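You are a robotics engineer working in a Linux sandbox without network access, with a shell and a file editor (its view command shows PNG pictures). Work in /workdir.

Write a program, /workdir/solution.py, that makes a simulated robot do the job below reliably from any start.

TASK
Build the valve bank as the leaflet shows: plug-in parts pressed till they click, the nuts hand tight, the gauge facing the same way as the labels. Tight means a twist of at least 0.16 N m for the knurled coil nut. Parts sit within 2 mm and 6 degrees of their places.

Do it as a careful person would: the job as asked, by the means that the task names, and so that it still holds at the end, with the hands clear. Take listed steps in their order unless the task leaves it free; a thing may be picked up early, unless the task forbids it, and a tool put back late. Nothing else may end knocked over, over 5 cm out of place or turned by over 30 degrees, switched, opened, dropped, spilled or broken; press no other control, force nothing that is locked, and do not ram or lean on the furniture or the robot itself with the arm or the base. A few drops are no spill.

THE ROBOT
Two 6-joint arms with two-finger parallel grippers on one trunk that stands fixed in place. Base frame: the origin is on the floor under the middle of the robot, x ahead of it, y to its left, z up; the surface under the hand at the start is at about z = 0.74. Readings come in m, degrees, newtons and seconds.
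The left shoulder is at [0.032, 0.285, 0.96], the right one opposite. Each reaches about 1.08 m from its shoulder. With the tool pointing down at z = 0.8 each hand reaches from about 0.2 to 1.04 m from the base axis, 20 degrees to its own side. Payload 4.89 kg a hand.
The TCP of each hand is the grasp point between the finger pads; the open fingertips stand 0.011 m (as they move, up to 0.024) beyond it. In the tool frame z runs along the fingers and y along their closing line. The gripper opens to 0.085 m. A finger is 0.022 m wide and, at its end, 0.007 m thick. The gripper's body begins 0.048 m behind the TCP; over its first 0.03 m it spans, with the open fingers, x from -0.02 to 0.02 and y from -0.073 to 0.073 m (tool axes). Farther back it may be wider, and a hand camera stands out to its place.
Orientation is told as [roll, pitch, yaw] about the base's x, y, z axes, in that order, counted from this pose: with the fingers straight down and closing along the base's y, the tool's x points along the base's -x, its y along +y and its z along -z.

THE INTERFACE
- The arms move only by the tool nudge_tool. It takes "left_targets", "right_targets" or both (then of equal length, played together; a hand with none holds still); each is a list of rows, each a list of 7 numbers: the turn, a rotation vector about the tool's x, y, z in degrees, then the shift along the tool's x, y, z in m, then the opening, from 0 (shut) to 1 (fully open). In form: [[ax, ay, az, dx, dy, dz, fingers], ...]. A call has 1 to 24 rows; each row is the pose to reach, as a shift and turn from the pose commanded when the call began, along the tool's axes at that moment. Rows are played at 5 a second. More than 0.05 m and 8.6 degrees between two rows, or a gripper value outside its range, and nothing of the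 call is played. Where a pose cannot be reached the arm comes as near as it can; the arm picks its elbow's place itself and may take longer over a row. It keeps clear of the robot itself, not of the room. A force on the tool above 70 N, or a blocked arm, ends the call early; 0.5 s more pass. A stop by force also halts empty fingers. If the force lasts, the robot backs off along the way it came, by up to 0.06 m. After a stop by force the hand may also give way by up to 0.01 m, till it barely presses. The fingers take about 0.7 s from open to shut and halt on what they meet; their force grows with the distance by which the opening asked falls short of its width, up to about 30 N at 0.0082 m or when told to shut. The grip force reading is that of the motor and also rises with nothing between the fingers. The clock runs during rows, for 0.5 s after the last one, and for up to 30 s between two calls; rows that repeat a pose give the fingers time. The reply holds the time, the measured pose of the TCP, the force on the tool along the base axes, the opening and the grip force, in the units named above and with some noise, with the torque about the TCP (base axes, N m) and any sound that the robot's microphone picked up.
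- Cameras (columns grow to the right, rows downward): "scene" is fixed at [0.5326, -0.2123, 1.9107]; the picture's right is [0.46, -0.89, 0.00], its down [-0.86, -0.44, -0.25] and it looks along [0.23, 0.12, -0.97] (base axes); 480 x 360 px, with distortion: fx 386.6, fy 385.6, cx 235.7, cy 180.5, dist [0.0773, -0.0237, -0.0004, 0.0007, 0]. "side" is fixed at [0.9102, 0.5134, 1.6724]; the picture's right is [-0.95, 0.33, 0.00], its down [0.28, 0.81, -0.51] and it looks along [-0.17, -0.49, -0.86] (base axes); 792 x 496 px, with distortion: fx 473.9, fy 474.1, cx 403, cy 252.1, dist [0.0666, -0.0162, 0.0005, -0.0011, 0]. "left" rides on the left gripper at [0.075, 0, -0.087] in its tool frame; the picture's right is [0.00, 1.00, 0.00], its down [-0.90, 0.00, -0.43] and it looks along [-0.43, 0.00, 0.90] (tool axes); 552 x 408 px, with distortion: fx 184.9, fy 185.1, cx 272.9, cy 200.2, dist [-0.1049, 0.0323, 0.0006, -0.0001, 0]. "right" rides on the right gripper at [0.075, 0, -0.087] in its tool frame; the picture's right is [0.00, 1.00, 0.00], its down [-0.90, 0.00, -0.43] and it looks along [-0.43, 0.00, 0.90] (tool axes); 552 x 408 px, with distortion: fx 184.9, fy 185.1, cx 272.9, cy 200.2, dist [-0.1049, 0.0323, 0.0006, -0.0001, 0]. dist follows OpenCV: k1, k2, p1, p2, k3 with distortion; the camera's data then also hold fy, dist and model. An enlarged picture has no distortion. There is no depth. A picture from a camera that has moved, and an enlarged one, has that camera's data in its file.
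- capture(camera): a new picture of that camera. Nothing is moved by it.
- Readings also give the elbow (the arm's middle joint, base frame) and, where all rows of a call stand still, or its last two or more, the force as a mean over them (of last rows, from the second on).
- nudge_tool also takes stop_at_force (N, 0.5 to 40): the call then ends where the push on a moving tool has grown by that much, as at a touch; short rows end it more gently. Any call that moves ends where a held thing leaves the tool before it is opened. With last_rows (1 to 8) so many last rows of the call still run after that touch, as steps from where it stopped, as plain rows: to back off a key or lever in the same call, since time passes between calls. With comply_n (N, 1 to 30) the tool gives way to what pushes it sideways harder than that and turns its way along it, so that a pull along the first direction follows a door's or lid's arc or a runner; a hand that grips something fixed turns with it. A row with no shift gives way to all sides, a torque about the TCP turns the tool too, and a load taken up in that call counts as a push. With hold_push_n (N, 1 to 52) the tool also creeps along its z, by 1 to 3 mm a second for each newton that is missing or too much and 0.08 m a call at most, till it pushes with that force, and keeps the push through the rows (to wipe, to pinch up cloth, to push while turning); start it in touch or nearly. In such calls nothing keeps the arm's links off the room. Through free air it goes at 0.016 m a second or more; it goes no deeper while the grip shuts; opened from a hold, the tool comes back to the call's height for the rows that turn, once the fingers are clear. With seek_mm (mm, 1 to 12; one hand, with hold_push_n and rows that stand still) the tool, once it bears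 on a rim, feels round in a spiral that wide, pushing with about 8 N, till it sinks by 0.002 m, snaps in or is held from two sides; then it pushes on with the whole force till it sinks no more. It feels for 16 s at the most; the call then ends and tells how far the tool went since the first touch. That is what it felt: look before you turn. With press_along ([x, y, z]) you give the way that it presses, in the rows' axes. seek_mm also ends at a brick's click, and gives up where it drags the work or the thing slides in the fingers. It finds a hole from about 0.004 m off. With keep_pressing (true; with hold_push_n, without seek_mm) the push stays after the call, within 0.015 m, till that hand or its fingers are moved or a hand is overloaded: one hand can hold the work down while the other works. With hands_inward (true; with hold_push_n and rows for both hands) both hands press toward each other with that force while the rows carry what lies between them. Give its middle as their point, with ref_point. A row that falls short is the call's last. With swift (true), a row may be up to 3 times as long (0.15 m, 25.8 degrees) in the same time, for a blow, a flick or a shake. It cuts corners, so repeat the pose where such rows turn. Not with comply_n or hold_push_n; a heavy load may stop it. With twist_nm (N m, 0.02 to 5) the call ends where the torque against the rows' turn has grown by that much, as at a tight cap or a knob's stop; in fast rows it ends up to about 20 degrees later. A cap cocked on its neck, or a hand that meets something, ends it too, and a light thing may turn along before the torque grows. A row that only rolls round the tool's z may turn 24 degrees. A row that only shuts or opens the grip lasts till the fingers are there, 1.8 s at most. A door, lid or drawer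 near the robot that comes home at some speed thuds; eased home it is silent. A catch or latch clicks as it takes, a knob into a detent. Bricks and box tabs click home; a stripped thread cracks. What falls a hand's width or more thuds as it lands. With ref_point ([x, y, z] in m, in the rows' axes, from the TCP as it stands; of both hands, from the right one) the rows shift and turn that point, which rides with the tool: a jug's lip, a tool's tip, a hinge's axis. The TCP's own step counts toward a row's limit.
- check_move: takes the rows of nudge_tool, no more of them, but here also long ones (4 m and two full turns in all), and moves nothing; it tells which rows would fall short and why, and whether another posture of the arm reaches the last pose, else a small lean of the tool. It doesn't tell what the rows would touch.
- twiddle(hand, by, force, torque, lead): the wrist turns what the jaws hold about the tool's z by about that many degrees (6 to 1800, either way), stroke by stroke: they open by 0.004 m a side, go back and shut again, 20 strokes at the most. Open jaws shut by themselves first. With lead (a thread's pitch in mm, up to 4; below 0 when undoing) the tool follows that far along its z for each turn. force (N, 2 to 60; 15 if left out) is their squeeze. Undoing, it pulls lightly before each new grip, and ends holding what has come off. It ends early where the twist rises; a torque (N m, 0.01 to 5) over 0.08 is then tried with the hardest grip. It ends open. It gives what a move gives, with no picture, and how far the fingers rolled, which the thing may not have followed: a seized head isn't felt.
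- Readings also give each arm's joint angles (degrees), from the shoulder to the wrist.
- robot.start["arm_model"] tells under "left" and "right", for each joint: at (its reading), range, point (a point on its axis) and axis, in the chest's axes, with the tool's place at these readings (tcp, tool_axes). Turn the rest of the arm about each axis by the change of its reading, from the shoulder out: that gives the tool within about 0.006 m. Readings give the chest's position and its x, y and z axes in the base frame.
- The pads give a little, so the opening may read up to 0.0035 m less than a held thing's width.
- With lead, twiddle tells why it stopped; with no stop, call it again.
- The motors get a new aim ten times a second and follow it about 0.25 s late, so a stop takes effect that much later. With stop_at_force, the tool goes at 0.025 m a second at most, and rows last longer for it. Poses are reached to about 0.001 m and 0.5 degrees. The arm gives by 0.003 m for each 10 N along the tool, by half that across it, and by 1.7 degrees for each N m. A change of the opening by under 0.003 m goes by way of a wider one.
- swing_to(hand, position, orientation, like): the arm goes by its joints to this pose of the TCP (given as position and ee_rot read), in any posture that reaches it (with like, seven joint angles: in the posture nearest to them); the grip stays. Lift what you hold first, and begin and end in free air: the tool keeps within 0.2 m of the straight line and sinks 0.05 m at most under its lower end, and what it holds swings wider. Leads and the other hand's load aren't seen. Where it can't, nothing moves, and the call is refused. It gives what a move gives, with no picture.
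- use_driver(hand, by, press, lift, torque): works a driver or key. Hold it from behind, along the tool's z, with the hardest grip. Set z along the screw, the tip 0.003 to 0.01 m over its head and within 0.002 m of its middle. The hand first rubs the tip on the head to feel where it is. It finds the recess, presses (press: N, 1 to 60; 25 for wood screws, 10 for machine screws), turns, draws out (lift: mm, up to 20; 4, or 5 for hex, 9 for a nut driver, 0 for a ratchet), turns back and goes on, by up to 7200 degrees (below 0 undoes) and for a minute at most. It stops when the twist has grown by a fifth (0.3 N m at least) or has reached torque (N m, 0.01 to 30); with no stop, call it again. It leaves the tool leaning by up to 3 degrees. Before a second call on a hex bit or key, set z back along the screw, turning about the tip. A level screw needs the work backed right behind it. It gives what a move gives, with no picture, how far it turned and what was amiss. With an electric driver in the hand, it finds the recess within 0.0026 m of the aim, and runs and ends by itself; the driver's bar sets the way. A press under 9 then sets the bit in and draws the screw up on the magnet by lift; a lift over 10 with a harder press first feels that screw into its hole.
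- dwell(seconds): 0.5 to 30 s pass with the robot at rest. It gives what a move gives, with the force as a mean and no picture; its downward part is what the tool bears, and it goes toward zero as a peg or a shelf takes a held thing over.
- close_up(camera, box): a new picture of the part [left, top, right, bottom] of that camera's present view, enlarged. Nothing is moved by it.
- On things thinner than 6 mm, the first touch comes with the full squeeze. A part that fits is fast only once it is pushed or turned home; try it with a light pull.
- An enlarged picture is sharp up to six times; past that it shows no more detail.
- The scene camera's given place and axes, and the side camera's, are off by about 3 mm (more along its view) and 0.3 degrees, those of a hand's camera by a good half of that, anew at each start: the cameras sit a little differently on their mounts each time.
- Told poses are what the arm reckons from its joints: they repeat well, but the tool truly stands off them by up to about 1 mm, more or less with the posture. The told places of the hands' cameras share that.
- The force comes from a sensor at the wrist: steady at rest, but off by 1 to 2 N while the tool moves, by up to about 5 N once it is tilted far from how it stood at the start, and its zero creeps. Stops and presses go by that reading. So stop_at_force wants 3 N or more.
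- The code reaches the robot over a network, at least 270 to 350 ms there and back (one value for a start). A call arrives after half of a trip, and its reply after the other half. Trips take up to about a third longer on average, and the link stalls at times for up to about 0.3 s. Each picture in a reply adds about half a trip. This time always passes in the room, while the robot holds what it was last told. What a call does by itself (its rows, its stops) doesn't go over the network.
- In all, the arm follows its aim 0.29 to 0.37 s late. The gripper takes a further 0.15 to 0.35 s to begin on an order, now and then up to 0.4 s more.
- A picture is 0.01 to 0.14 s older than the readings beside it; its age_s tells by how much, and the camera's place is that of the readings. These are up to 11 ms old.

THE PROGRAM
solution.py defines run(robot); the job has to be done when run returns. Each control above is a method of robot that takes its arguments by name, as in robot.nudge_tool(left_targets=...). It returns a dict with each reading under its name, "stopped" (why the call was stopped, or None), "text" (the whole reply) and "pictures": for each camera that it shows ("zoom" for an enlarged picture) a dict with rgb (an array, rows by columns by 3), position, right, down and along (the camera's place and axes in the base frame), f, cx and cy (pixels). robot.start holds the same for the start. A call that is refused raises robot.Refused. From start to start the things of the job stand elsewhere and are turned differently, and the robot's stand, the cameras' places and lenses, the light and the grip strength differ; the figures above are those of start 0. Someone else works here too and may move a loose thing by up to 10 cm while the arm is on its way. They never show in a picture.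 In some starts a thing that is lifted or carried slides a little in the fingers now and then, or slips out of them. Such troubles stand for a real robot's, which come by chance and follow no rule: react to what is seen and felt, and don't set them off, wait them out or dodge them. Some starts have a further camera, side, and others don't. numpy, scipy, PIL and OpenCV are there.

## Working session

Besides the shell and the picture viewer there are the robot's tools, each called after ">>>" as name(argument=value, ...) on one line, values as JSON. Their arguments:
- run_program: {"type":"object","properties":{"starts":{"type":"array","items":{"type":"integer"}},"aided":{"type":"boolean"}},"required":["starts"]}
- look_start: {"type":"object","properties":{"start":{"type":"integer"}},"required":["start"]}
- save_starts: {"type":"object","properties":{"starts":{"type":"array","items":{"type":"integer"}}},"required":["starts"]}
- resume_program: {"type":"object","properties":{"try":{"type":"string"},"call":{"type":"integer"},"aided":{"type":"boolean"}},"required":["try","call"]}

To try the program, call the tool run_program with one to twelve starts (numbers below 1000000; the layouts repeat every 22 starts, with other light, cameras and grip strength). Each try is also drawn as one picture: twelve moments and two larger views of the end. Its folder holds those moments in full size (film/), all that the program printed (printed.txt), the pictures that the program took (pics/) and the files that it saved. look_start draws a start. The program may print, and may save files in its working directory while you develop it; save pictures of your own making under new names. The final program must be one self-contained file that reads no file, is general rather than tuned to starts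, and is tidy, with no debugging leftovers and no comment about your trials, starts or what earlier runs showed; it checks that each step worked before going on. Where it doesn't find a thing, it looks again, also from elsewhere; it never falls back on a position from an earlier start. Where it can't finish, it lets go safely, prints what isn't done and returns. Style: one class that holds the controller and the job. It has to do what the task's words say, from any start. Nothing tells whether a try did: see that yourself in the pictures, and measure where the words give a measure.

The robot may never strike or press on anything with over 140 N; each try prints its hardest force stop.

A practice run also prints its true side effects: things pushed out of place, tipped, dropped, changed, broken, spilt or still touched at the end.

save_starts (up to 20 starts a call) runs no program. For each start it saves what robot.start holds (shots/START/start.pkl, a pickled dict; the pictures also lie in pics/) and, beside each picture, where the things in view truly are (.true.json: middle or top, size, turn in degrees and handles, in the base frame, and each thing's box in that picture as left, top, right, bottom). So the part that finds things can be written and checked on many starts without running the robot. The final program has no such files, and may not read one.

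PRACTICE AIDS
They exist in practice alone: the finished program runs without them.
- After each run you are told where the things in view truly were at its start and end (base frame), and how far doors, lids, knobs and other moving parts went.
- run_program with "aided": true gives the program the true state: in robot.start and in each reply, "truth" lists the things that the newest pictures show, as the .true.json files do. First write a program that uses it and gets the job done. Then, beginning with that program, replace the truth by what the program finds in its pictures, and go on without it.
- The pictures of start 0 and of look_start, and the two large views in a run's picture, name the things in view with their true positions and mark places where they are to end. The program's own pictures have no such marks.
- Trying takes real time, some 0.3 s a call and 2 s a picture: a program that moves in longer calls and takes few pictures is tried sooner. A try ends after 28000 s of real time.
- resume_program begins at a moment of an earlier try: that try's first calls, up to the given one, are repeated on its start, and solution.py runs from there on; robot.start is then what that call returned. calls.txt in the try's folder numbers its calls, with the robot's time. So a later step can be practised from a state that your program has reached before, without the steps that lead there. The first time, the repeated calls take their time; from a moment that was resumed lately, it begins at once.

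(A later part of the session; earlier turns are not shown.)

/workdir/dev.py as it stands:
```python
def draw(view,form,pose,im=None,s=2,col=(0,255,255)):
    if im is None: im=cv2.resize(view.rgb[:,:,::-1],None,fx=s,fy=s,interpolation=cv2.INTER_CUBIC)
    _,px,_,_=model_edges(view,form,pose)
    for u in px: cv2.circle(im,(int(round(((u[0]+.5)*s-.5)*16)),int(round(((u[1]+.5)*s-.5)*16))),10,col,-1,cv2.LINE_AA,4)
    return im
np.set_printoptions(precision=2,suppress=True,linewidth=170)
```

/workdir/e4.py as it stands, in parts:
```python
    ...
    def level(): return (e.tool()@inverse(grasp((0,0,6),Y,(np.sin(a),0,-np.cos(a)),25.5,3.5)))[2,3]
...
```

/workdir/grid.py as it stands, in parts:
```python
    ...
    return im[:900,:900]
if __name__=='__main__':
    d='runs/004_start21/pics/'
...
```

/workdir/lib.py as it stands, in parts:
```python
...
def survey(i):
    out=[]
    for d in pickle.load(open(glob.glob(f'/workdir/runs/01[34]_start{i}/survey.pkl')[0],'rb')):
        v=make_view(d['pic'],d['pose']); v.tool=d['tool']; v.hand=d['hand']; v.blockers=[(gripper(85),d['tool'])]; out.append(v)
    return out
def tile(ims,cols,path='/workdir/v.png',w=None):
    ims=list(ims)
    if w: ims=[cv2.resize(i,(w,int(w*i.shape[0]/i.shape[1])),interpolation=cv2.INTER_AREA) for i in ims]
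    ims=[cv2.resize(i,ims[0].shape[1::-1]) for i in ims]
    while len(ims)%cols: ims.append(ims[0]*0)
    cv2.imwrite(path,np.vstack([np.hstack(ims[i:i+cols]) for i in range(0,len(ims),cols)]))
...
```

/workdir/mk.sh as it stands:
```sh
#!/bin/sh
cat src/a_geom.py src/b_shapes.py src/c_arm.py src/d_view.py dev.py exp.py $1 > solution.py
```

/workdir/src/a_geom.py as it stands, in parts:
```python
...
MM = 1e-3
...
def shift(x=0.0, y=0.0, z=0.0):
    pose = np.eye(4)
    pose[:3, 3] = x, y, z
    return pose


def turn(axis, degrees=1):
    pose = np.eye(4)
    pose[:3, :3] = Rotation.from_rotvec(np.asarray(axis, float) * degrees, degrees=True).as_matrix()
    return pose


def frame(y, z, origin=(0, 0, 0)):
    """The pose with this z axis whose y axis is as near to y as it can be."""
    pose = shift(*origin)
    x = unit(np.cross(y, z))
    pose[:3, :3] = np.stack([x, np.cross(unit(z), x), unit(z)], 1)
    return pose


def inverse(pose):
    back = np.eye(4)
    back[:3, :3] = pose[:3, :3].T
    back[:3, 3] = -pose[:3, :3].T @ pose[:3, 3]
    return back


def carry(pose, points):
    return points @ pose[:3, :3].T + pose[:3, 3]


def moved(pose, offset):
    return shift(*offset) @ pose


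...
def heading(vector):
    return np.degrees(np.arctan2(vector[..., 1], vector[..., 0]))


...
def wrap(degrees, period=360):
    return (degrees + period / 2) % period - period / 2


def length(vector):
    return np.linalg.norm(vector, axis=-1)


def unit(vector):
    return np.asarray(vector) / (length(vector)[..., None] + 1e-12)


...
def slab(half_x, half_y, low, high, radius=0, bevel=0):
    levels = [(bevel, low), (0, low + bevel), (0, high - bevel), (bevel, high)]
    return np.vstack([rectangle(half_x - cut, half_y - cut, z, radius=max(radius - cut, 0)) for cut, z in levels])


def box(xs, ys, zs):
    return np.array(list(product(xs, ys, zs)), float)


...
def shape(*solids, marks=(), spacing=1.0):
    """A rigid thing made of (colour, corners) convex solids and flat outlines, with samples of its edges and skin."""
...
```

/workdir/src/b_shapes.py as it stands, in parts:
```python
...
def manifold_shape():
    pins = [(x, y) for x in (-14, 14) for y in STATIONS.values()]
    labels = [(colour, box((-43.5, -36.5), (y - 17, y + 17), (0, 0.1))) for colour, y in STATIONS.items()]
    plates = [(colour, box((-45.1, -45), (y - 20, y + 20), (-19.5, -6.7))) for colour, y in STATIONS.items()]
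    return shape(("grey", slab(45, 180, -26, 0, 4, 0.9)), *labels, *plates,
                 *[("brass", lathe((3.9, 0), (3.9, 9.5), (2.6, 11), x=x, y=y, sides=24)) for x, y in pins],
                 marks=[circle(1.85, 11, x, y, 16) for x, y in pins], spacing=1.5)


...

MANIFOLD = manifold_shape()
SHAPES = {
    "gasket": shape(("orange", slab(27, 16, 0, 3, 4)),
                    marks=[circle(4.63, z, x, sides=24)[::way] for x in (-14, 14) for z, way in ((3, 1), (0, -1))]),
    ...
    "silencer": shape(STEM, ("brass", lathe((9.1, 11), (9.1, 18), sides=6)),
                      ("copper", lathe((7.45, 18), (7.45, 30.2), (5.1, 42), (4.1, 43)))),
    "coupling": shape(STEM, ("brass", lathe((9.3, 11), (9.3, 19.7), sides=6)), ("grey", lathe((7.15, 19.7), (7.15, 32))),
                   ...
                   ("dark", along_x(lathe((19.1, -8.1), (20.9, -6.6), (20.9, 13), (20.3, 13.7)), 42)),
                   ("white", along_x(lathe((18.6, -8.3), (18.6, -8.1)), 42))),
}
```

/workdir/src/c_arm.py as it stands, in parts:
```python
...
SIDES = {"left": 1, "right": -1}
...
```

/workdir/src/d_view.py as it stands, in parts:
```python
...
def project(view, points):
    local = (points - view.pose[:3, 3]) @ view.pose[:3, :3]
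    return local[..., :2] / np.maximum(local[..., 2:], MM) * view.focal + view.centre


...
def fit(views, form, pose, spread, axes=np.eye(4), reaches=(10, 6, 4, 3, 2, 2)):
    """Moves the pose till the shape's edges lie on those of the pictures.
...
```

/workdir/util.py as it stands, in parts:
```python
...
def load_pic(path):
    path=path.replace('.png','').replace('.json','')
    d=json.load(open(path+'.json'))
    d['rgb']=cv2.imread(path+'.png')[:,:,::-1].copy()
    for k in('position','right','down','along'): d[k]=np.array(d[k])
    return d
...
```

View /workdir/v.png

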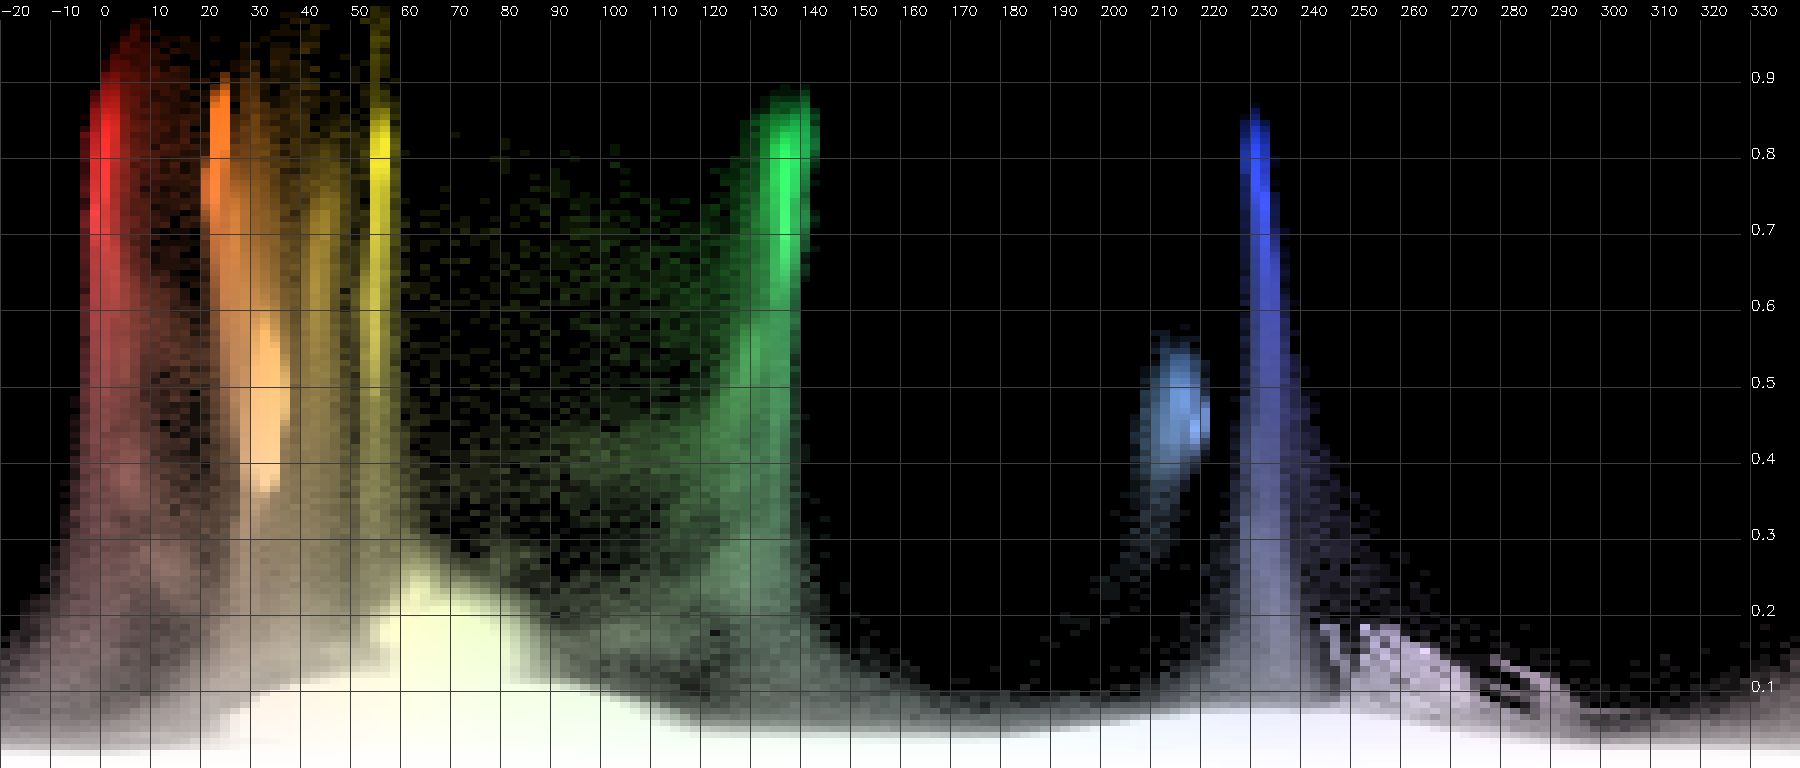

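```bash
cd /workdir && python3 - <<'E'
from lib import *
def orth(v,c,yaw,z,hx,hy,res=0.00025):
    a=np.arange(hx,-hx,-res); b=np.arange(hy,-hy,-res)
    P=np.stack([*np.meshgrid(a,b,indexing='ij'),np.zeros((len(a),len(b)))],-1)
    P=carry(shift(*c,z)@turn(Z,yaw),P); im=cv2.remap(v.rgb,project(v,P).astype(np.float32),None,cv2.INTER_CUBIC)[:,:,::-1].copy()
    for k in range(-15,16):
        cv2.line(im,(int((hy-k*0.01)/res),0),(int((hy-k*0.01)/res),len(a) if k%5==0 else 15),(255,255,0),1)
        cv2.line(im,(0,int((hx-k*0.01)/res)),(len(b) if k%5==0 else 15,int((hx-k*0.01)/res)),(255,255,0),1)
    return im
vs=survey(18)
ims=[orth(vs[k],(0.69,-0.22),0,0.748,0.045,0.12) for k in(5,4)]
vs=survey(20)
ims+=[orth(vs[k],(0.673,-0.073),1,0.748,0.045,0.12) for k in(5,0)]
a=np.vstack([np.hstack(ims[:2]),np.hstack(ims[2:])])
vs=survey(5)
b=np.hstack([orth(vs[k],(0.85,-0.44),0,0.762,0.08,0.12) for k in(7,8)])
cv2.imwrite('v.png',np.vstack([a,b]))
E
```

```text
(no output)
```

View /workdir/v.png

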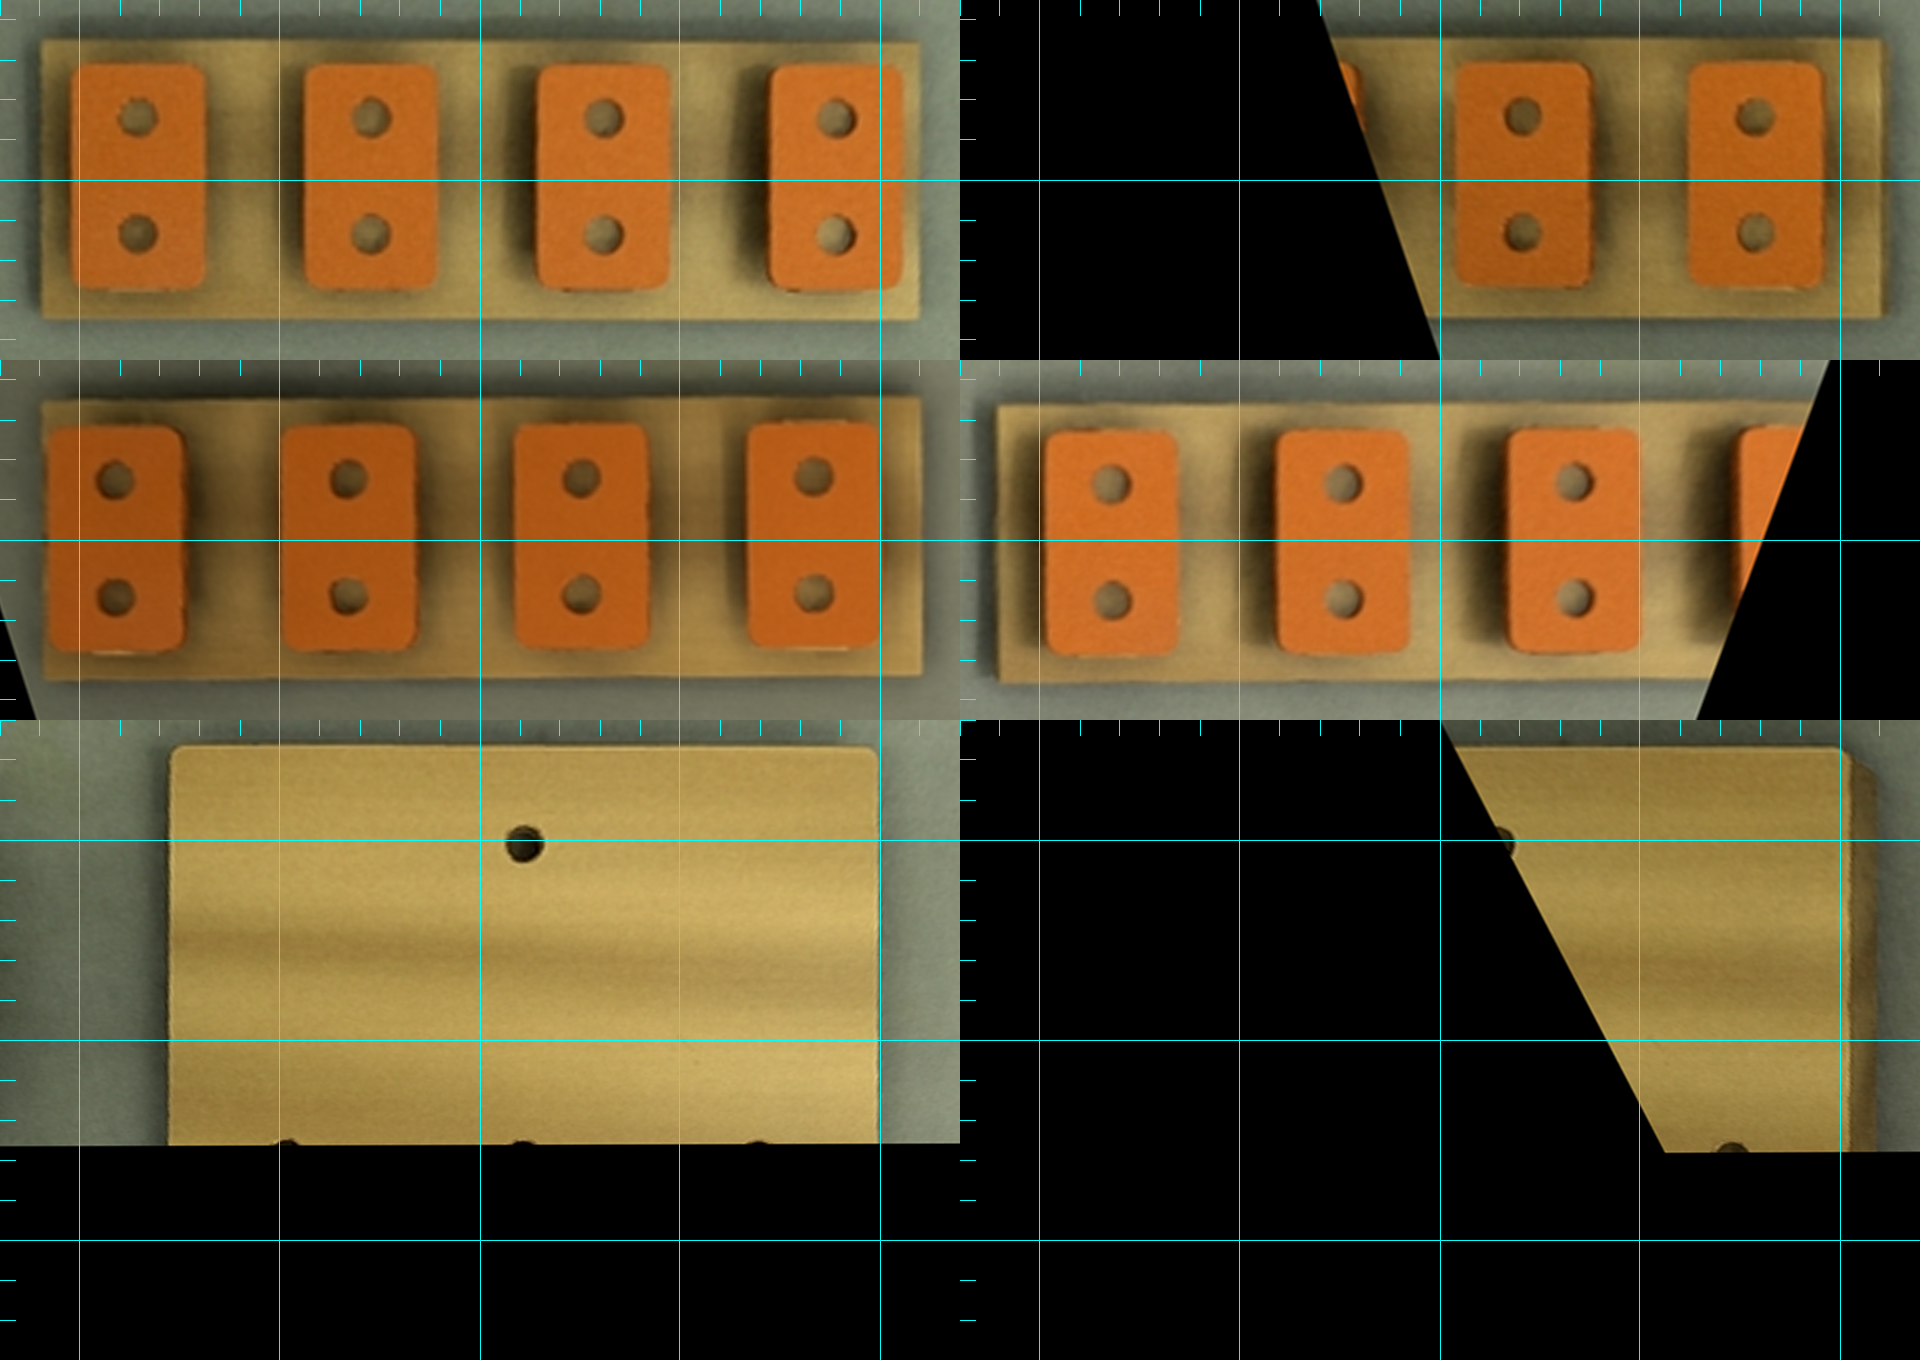

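```bash
cd /workdir && python3 - <<'E'
from util import *
ims=[]
for i in (7,9):
  for c in('scene','side'):
    try: p=load_pic(f'shots/{i}/pics/000_{c}')
    except Exception: continue
    im=cv2.resize(p['rgb'][:,:,::-1],None,fx=2,fy=2,interpolation=cv2.INTER_CUBIC)
    x0,yc={7:(1.0,-0.153),9:(1.03,-0.065)}[i]
    for lean,col in((20,(255,0,0)),(30,(0,255,0)),(40,(0,0,255))):
        a=np.radians(lean)
        P=np.array([(x0+s*np.sin(a),yc+y,0.74+s*np.cos(a)) for s,y in((0,-.21),(0,.21),(.297,.21),(.297,-.21))])
        cv2.polylines(im,[np.int32(project(p,P)*2)],True,col,1)
    c=project(p,np.array([x0+.05,yc,.86]))*2
    ims.append(cv2.getRectSubPix(im,(640,560),tuple(map(float,c))))
cv2.imwrite('v.png',np.hstack(ims))
E
```

```text
(no output)
```

View /workdir/v.png

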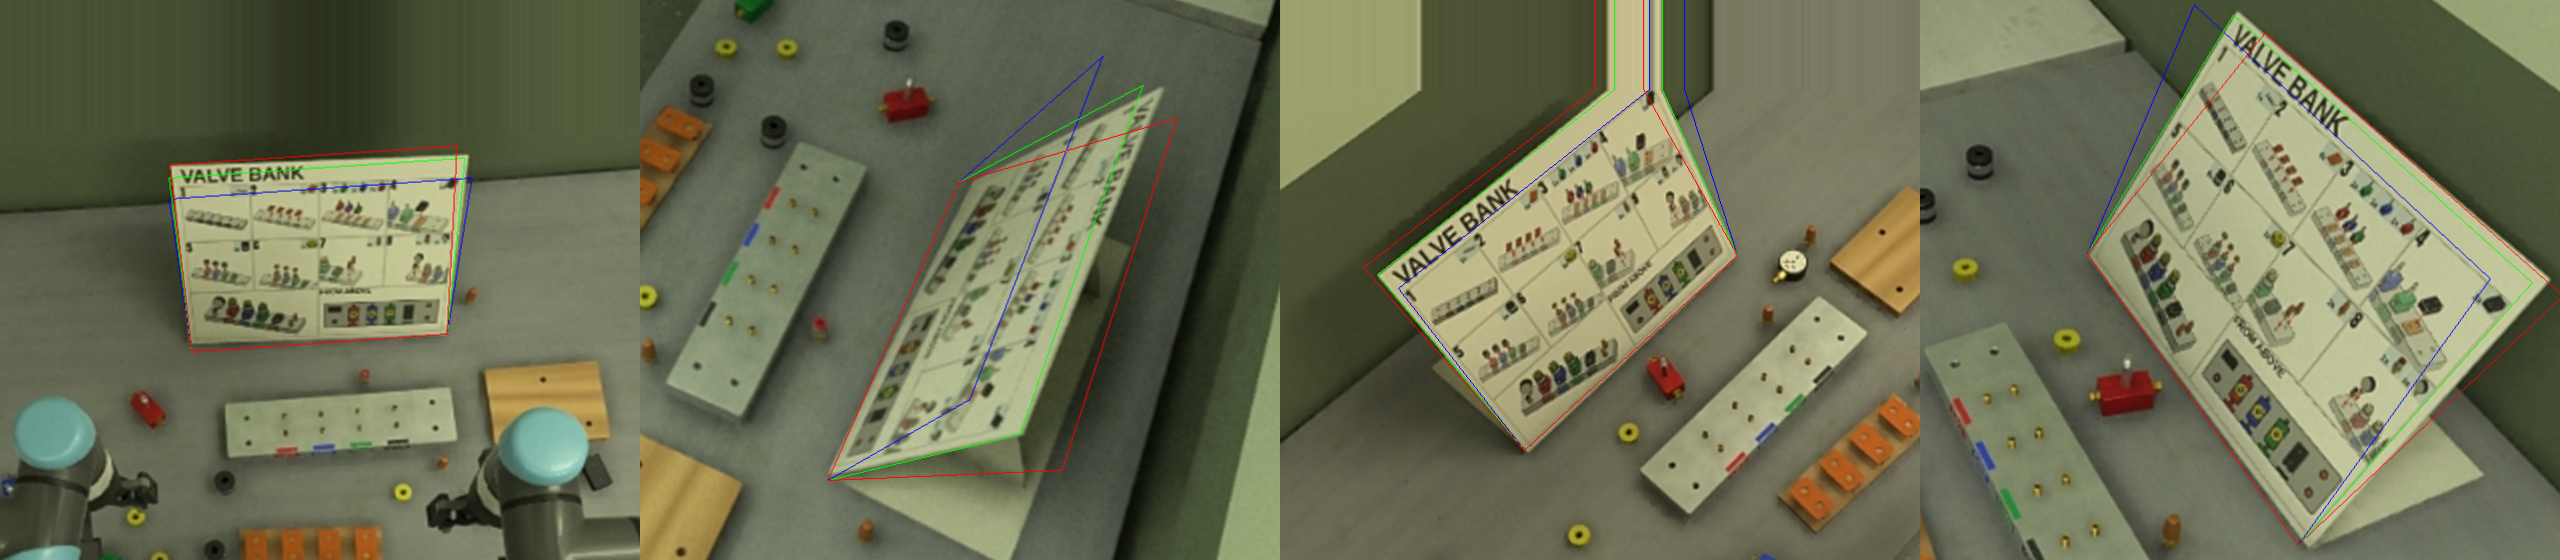

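```bash
cd /workdir && python3 - <<'E'
import re
s=open('src/b_shapes.py').read()
s=s.replace('''MANIFOLD = manifold_shape()
''','''TABLE = 0.74
MANIFOLD = manifold_shape()
RACK = shape(("wood", slab(35, 110, 0, 8)), *[("wood", box((-27, 27), (y - 8, y + 8), (8, 17))) for y in (-84, -28, 28, 84)],
             spacing=2)
HOLDER = shape(("wood", slab(65, 90, 0, 18, 3)), spacing=2)
LEAFLET = shape(("cream", np.array([(x, y, z) for y in (-210, 210) for x, z in ((0, 0), (160, 0), (160, 268))])), spacing=4)
''')
s=s.replace('("copper",','("orange",').replace('("white",','("light",').replace('("grey",','("metal",')
open('src/b_shapes.py','w').write(s)
E
cat > src/e_find.py <<'E'
# ---------------------------------------------------------------- telling things by colour and outline

HUES = {"cream": (45, 95, 0.09), "wood": (22, 38, 0.3), "red": (-15, 12, 0.45), "orange": (12, 29, 0.6),
        "brass": (38, 50, 0.35), "yellow": (50, 66, 0.42), "green": (100, 160, 0.45), "blue": (223, 250, 0.45)}
PAINT = {name: number for number, name in enumerate(["hidden", "metal", "light", "dark", *HUES])}
VIVID = [PAINT[name] for name in ("red", "orange", "brass", "yellow", "green", "blue")]


def bench_colour(views):
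    """The colour that one camera gives the grey bench, which fills most of its views."""
    pixels = np.vstack([view.rgb[::4, ::4].reshape(-1, 3) for view in views]).astype(float) + 1
    tints = pixels / pixels.mean(1, keepdims=True)
    return np.median(pixels[length(tints - np.median(tints, 0)) < 0.06], 0)


def paints(view, bench):
    """The number of the paint in each pixel."""
    balanced = cv2.GaussianBlur((view.rgb / bench).astype(np.float32), (0, 0), 0.8)
    hue, saturation, value = cv2.split(cv2.cvtColor(balanced, cv2.COLOR_RGB2HSV))
    found = np.where(value < 0.58, PAINT["dark"], PAINT["light"]).astype(np.uint8)
    for name, (low, high, least) in HUES.items():
        dimmest = {"cream": 0.9, "wood": 0.45}.get(name, 0.3)
        found[((hue - low) % 360 < high - low) & (saturation > least) & (value > dimmest)] = PAINT[name]
    for form, pose in view.blockers:
        found[silhouette(view, form, pose, 3)] = PAINT["hidden"]
    return found


def render(view, form, pose, corner=(0, 0), size=None):
    """The paints of a shape as the view would show them, in a window of the picture."""
    canvas = np.zeros(tuple(view.size if size is None else size)[::-1], np.uint8)
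    solids = [carry(pose, corners) for corners in form.corners]
    for number in np.argsort([-length(corners.mean(0) - view.eye) for corners in solids]):
        if ((solids[number] - view.eye) @ view.pose[:3, 2]).min() > 0.01:
            outline = cv2.convexHull(((project(view, solids[number]) - corner) * 16).astype(np.int32))
            cv2.fillConvexPoly(canvas, outline, PAINT[form.colours[number]], shift=4)
    return canvas


def grown(mask, pixels):
    disc = cv2.getStructuringElement(cv2.MORPH_ELLIPSE, (2 * abs(pixels) + 1,) * 2)
    return (cv2.dilate if pixels > 0 else cv2.erode)(mask.astype(np.uint8), disc) > 0


def silhouette(view, form, pose, margin=0):
    return grown(render(view, form, pose), margin)


def on_level(view, pixels, height):
    """Where the pixels' lines of sight meet a level plane."""
    rays = np.concatenate([(pixels - view.centre) / view.focal, np.ones_like(pixels[..., :1])], -1) @ view.pose[:3, :3].T
    return view.eye + rays * (height - view.eye[2]) / np.minimum(rays[..., 2:], -1e-3)


def match(view, paint, form, pose, leeway=(0, 0)):
    """Slides the shape over its level, by up to so many pixels, to where the paints suit it best.

    Returns that pose, how well they suit (up to 1) and how many pixels that accounts for.
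    """
    middle = carry(pose, form.middle)
    rim = int(max(2, 3 * MM * view.focal[0] / ((middle - view.eye) @ view.pose[:3, 2])))
    outline = project(view, carry(pose, form.hull))
    corner = np.floor(outline.min(0)).astype(int) - rim - 2
    size = np.minimum(np.ceil(outline.max(0)).astype(int) + rim + 3 - corner, 2 * view.size)
    drawn = render(view, form, pose, corner, size)
    around = grown(drawn, rim + 1) & ~grown(drawn, 1)
    leeway = np.array(leeway, int)
    window = cv2.warpAffine(paint, np.hstack([np.eye(2), (leeway - corner)[:, None]]), tuple(size + 2 * leeway),
                            flags=cv2.INTER_NEAREST)
    painted = drawn > PAINT["metal"]
    layers = [(window == PAINT["hidden"], 0.4 * painted)]
    for number in np.unique(drawn[painted]):
        seen = (window == number) | ((window == PAINT["cream"]) & (number == PAINT["light"]))
        layers.append((seen, (drawn == number) - 0.6 * around * (number != PAINT["light"])))
    merit = sum(cv2.matchTemplate(np.float32(seen), np.float32(wanted), cv2.TM_CCORR) for seen, wanted in layers)
    _, best, _, where = cv2.minMaxLoc(merit)
    place = on_level(view, project(view, middle) + where - leeway, middle[2])
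    return moved(pose, place - middle), best / max(painted.sum(), 1), best


def resting(form, down, place, yaw=0):
    """The shape's pose with this side down and its middle above the place."""
    up = -unit(down)
    pose = turn(Z, yaw) @ inverse(frame(Y if abs(up[1]) < 0.7 else Z, up))
    return moved(pose, place - [*carry(pose, form.middle)[:2], carry(pose, form.hull)[:, 2].min()])


def mosaic(views, height):
    """The paints of all views laid out on a level, and a view from far above that shows them so."""
    plan = Record(pose=frame(-X, -Z, (0.88, -0.15, height + 20)), size=np.array([640, 320]), focal=np.full(2, 8000.0))
    plan.eye, plan.centre = plan.pose[:3, 3], plan.size / 2
    points = on_level(plan, np.indices(plan.size).T.astype(float), height)
    paint, nearest = np.zeros(points.shape[:2], np.uint8), np.full(points.shape[:2], np.inf)
    for view in views:
        seen = cv2.remap(view.paint, project(view, points).astype(np.float32), None, cv2.INTER_NEAREST)
        distance = np.where(seen > 0, length(points - view.eye), np.inf)
        paint, nearest = np.where(distance < nearest, seen, paint), np.minimum(distance, nearest)
    return plan, paint


def largest_patch(mask):
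    """The pixels of the convex outline of the mask's largest patch."""
    outlines = cv2.findContours(mask.astype(np.uint8), cv2.RETR_EXTERNAL, cv2.CHAIN_APPROX_SIMPLE)[0]
    return cv2.convexHull(max(outlines, key=cv2.contourArea)) if outlines else None


def find_fixture(views, form, base, level, yaws):
    """The pose of a large thing whose origin is at the height base and whose paints lie near the level."""
    plan, paint = mosaic(views, level)
    if "wood" in form.colours:
        paint[paint == PAINT["orange"]] = PAINT["wood"]
    start = shift(*plan.eye[:2], base)
    pose, suits, _ = max((match(plan, paint, form, start @ turn(Z, yaw), plan.size / 2) for yaw in yaws),
                         key=lambda found: found[1])
    pose, share = fit(views, form, pose, (8, 8, 0.5, 0, 0, 4), reaches=(12, 8, 6, 4, 3, 2))
    return pose if suits > 0.3 and share > 0.2 else None


def find_bench(views):
    """The corners of the bench top."""
    plan, paint = mosaic(views, TABLE)
    return on_level(plan, largest_patch(grown(grown(paint == PAINT["light"], -4), 4))[:, 0].astype(float), TABLE)


def find_leaflet(views, bench, manifold):
    """The leaflet's pose, from the edge on which it stands."""
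    plan, paint = mosaic(views, TABLE)
    on_bench = cv2.fillConvexPoly(np.zeros_like(paint), project(plan, bench).astype(np.int32), 1) > 0
    sheet = (paint == PAINT["cream"]) & grown(on_bench, -6) & ~silhouette(plan, MANIFOLD, manifold, 14)
    patch = largest_patch(grown(grown(grown(grown(sheet, -1), 7), -12), 6))
    if patch is None:
        return None
    corners = on_level(plan, cv2.approxPolyDP(patch, 4, True)[:, 0].astype(float), TABLE)
    a, b = max(zip(corners, np.roll(corners, 1, 0)), key=lambda ends: abs(ends[0][1] - ends[1][1]) - 2 * sum(ends)[0])
    pose = shift(*(a + b) / 2) @ turn(Z, wrap(heading(b - a) - 90, 180))
    return fit(views, LEAFLET, pose, (8, 15, 0, 0, 0, 2), reaches=(12, 8, 6, 4, 3))[0]
E
cat > t2.py <<'E'
from lib import *
COL=np.array([(0,0,0),(90,90,90),(170,170,170),(50,50,50),(200,255,255),(80,130,170),(0,0,255),(0,128,255),(0,170,170),(0,255,255),(0,200,0),(255,0,0)],np.uint8)
def prep(i):
    vs=survey(i)
    for h in SIDES:
        b=bench_colour([v for v in vs if v.hand==h])
        for v in vs:
            if v.hand==h: v.paint=paints(v,b); v.bench=b
    return vs
if __name__=='__main__':
  ims=[]; out={}
  for i in range(22):
    t=time.time(); vs=prep(i)
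    M=find_fixture(vs,MANIFOLD,TABLE+0.028,TABLE+0.028,range(-42,43,6))
    R=find_fixture(vs,RACK,TABLE,TABLE+0.012,range(-90,90,6)); H=find_fixture(vs,HOLDER,TABLE,TABLE+0.018,range(-90,90,6))
    B=find_bench(vs); L=find_leaflet(vs,B,M)
    plan,p=mosaic(vs,TABLE); im=COL[p].copy()
    cv2.polylines(im,[project(plan,B).astype(np.int32)],True,(255,0,255),1)
    s='%2d'%i
    for f,T in((MANIFOLD,M),(RACK,R),(HOLDER,H),(LEAFLET,L)):
        if T is None: s+=' NONE'; continue
        cv2.polylines(im,[cv2.convexHull(project(plan,carry(T,f.hull)).astype(np.int32))],True,(255,0,255),1)
        s+=' | %.0f %.0f %.1f %.1f %.2f'%(*T[:3,3]*1000,heading(T[:3,0]),fit(vs,f,T,[0]*6,reaches=(2,))[1])
    print(s,'%.1fs'%(time.time()-t)); cv2.putText(im,str(i),(5,30),0,1,(0,255,255),2); ims.append(im); out[i]=(M,R,H,L,B)
  tile(ims,4,w=490); pickle.dump(out,open('fix.pkl','wb'))
E
python3 t2.py
```

```text
Traceback (most recent call last):
  File "/workdir/t2.py", line 16, in <module>
    B=find_bench(vs); L=find_leaflet(vs,B,M)
                        ~~~~~~~~~~~~^^^^^^^^
  File "/workdir/src/e_find.py", line 129, in find_leaflet
    sheet = (paint == PAINT["cream"]) & grown(on_bench, -6) & ~silhouette(plan, MANIFOLD, manifold, 14)
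                                                               ~~~~~~~~~~^^^^^^^^^^^^^^^^^^^^^^^^^^^^^^
  File "/workdir/src/e_find.py", line 46, in silhouette
    return grown(render(view, form, pose), margin)
                 ~~~~~~^^^^^^^^^^^^^^^^^^
  File "/workdir/src/e_find.py", line 32, in render
    solids = [carry(pose, corners) for corners in form.corners]
              ~~~~~^^^^^^^^^^^^^^^
  File "/workdir/src/a_geom.py", line 48, in carry
    return points @ pose[:3, :3].T + pose[:3, 3]
                    ~~~~^^^^^^^^
TypeError: 'NoneType' object is not subscriptable
```

View /workdir/v.png

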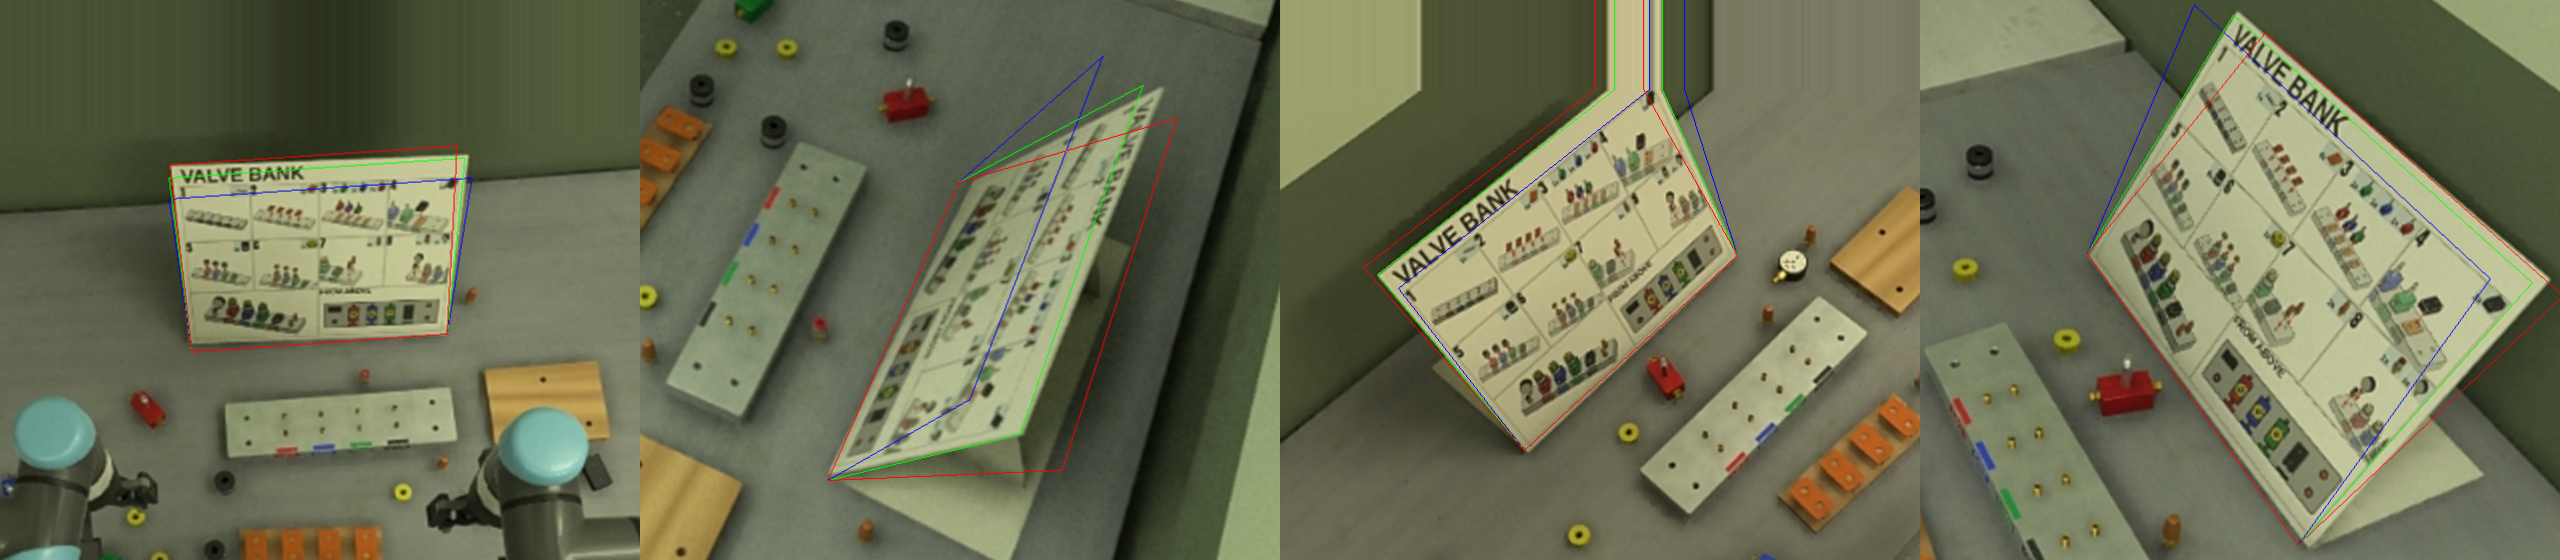

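```bash
cd /workdir && python3 - <<'E'
s=open('src/e_find.py').read()
s=s.replace('''    plan, paint = mosaic(views, level)
    if "wood"''','''    plan, paint = mosaic(views, level)
    paint[paint == PAINT["hidden"]] = PAINT["metal"]
    if "wood"''')
s=s.replace("    return pose if suits > 0.3","    print('   %.2f %.2f'%(suits,share),end='')\n    return pose if suits > 0.3")
open('src/e_find.py','w').write(s)
E
sed -i 's/range(-42,43,6)/range(-42,43,3)/' t2.py; python3 t2.py
```

```text
   0.40 0.00   0.94 0.61   1.00 1.00Traceback (most recent call last):
  File "/workdir/t2.py", line 16, in <module>
    B=find_bench(vs); L=find_leaflet(vs,B,M)
                        ~~~~~~~~~~~~^^^^^^^^
  File "/workdir/src/e_find.py", line 131, in find_leaflet
    sheet = (paint == PAINT["cream"]) & grown(on_bench, -6) & ~silhouette(plan, MANIFOLD, manifold, 14)
                                                               ~~~~~~~~~~^^^^^^^^^^^^^^^^^^^^^^^^^^^^^^
  File "/workdir/src/e_find.py", line 46, in silhouette
    return grown(render(view, form, pose), margin)
                 ~~~~~~^^^^^^^^^^^^^^^^^^
  File "/workdir/src/e_find.py", line 32, in render
    solids = [carry(pose, corners) for corners in form.corners]
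              ~~~~~^^^^^^^^^^^^^^^
  File "/workdir/src/a_geom.py", line 48, in carry
    return points @ pose[:3, :3].T + pose[:3, 3]
                    ~~~~^^^^^^^^
TypeError: 'NoneType' object is not subscriptable
```

```bash
cd /workdir && python3 - <<'E'
from t2 import *
ims=[]
for i in(0,9):
    vs=prep(i); plan,p=mosaic(vs,TABLE+0.028); ims.append(cv2.resize(COL[p],None,fx=3,fy=3,interpolation=cv2.INTER_NEAREST))
ims[0][:300,:600]=cv2.resize(COL[render(plan,MANIFOLD,shift(0.88,-0.15,0.768))[110:210,220:420]],None,fx=3,fy=3,interpolation=cv2.INTER_NEAREST)
tile(ims,1,w=1500)
E
```

```text
(no output)
```

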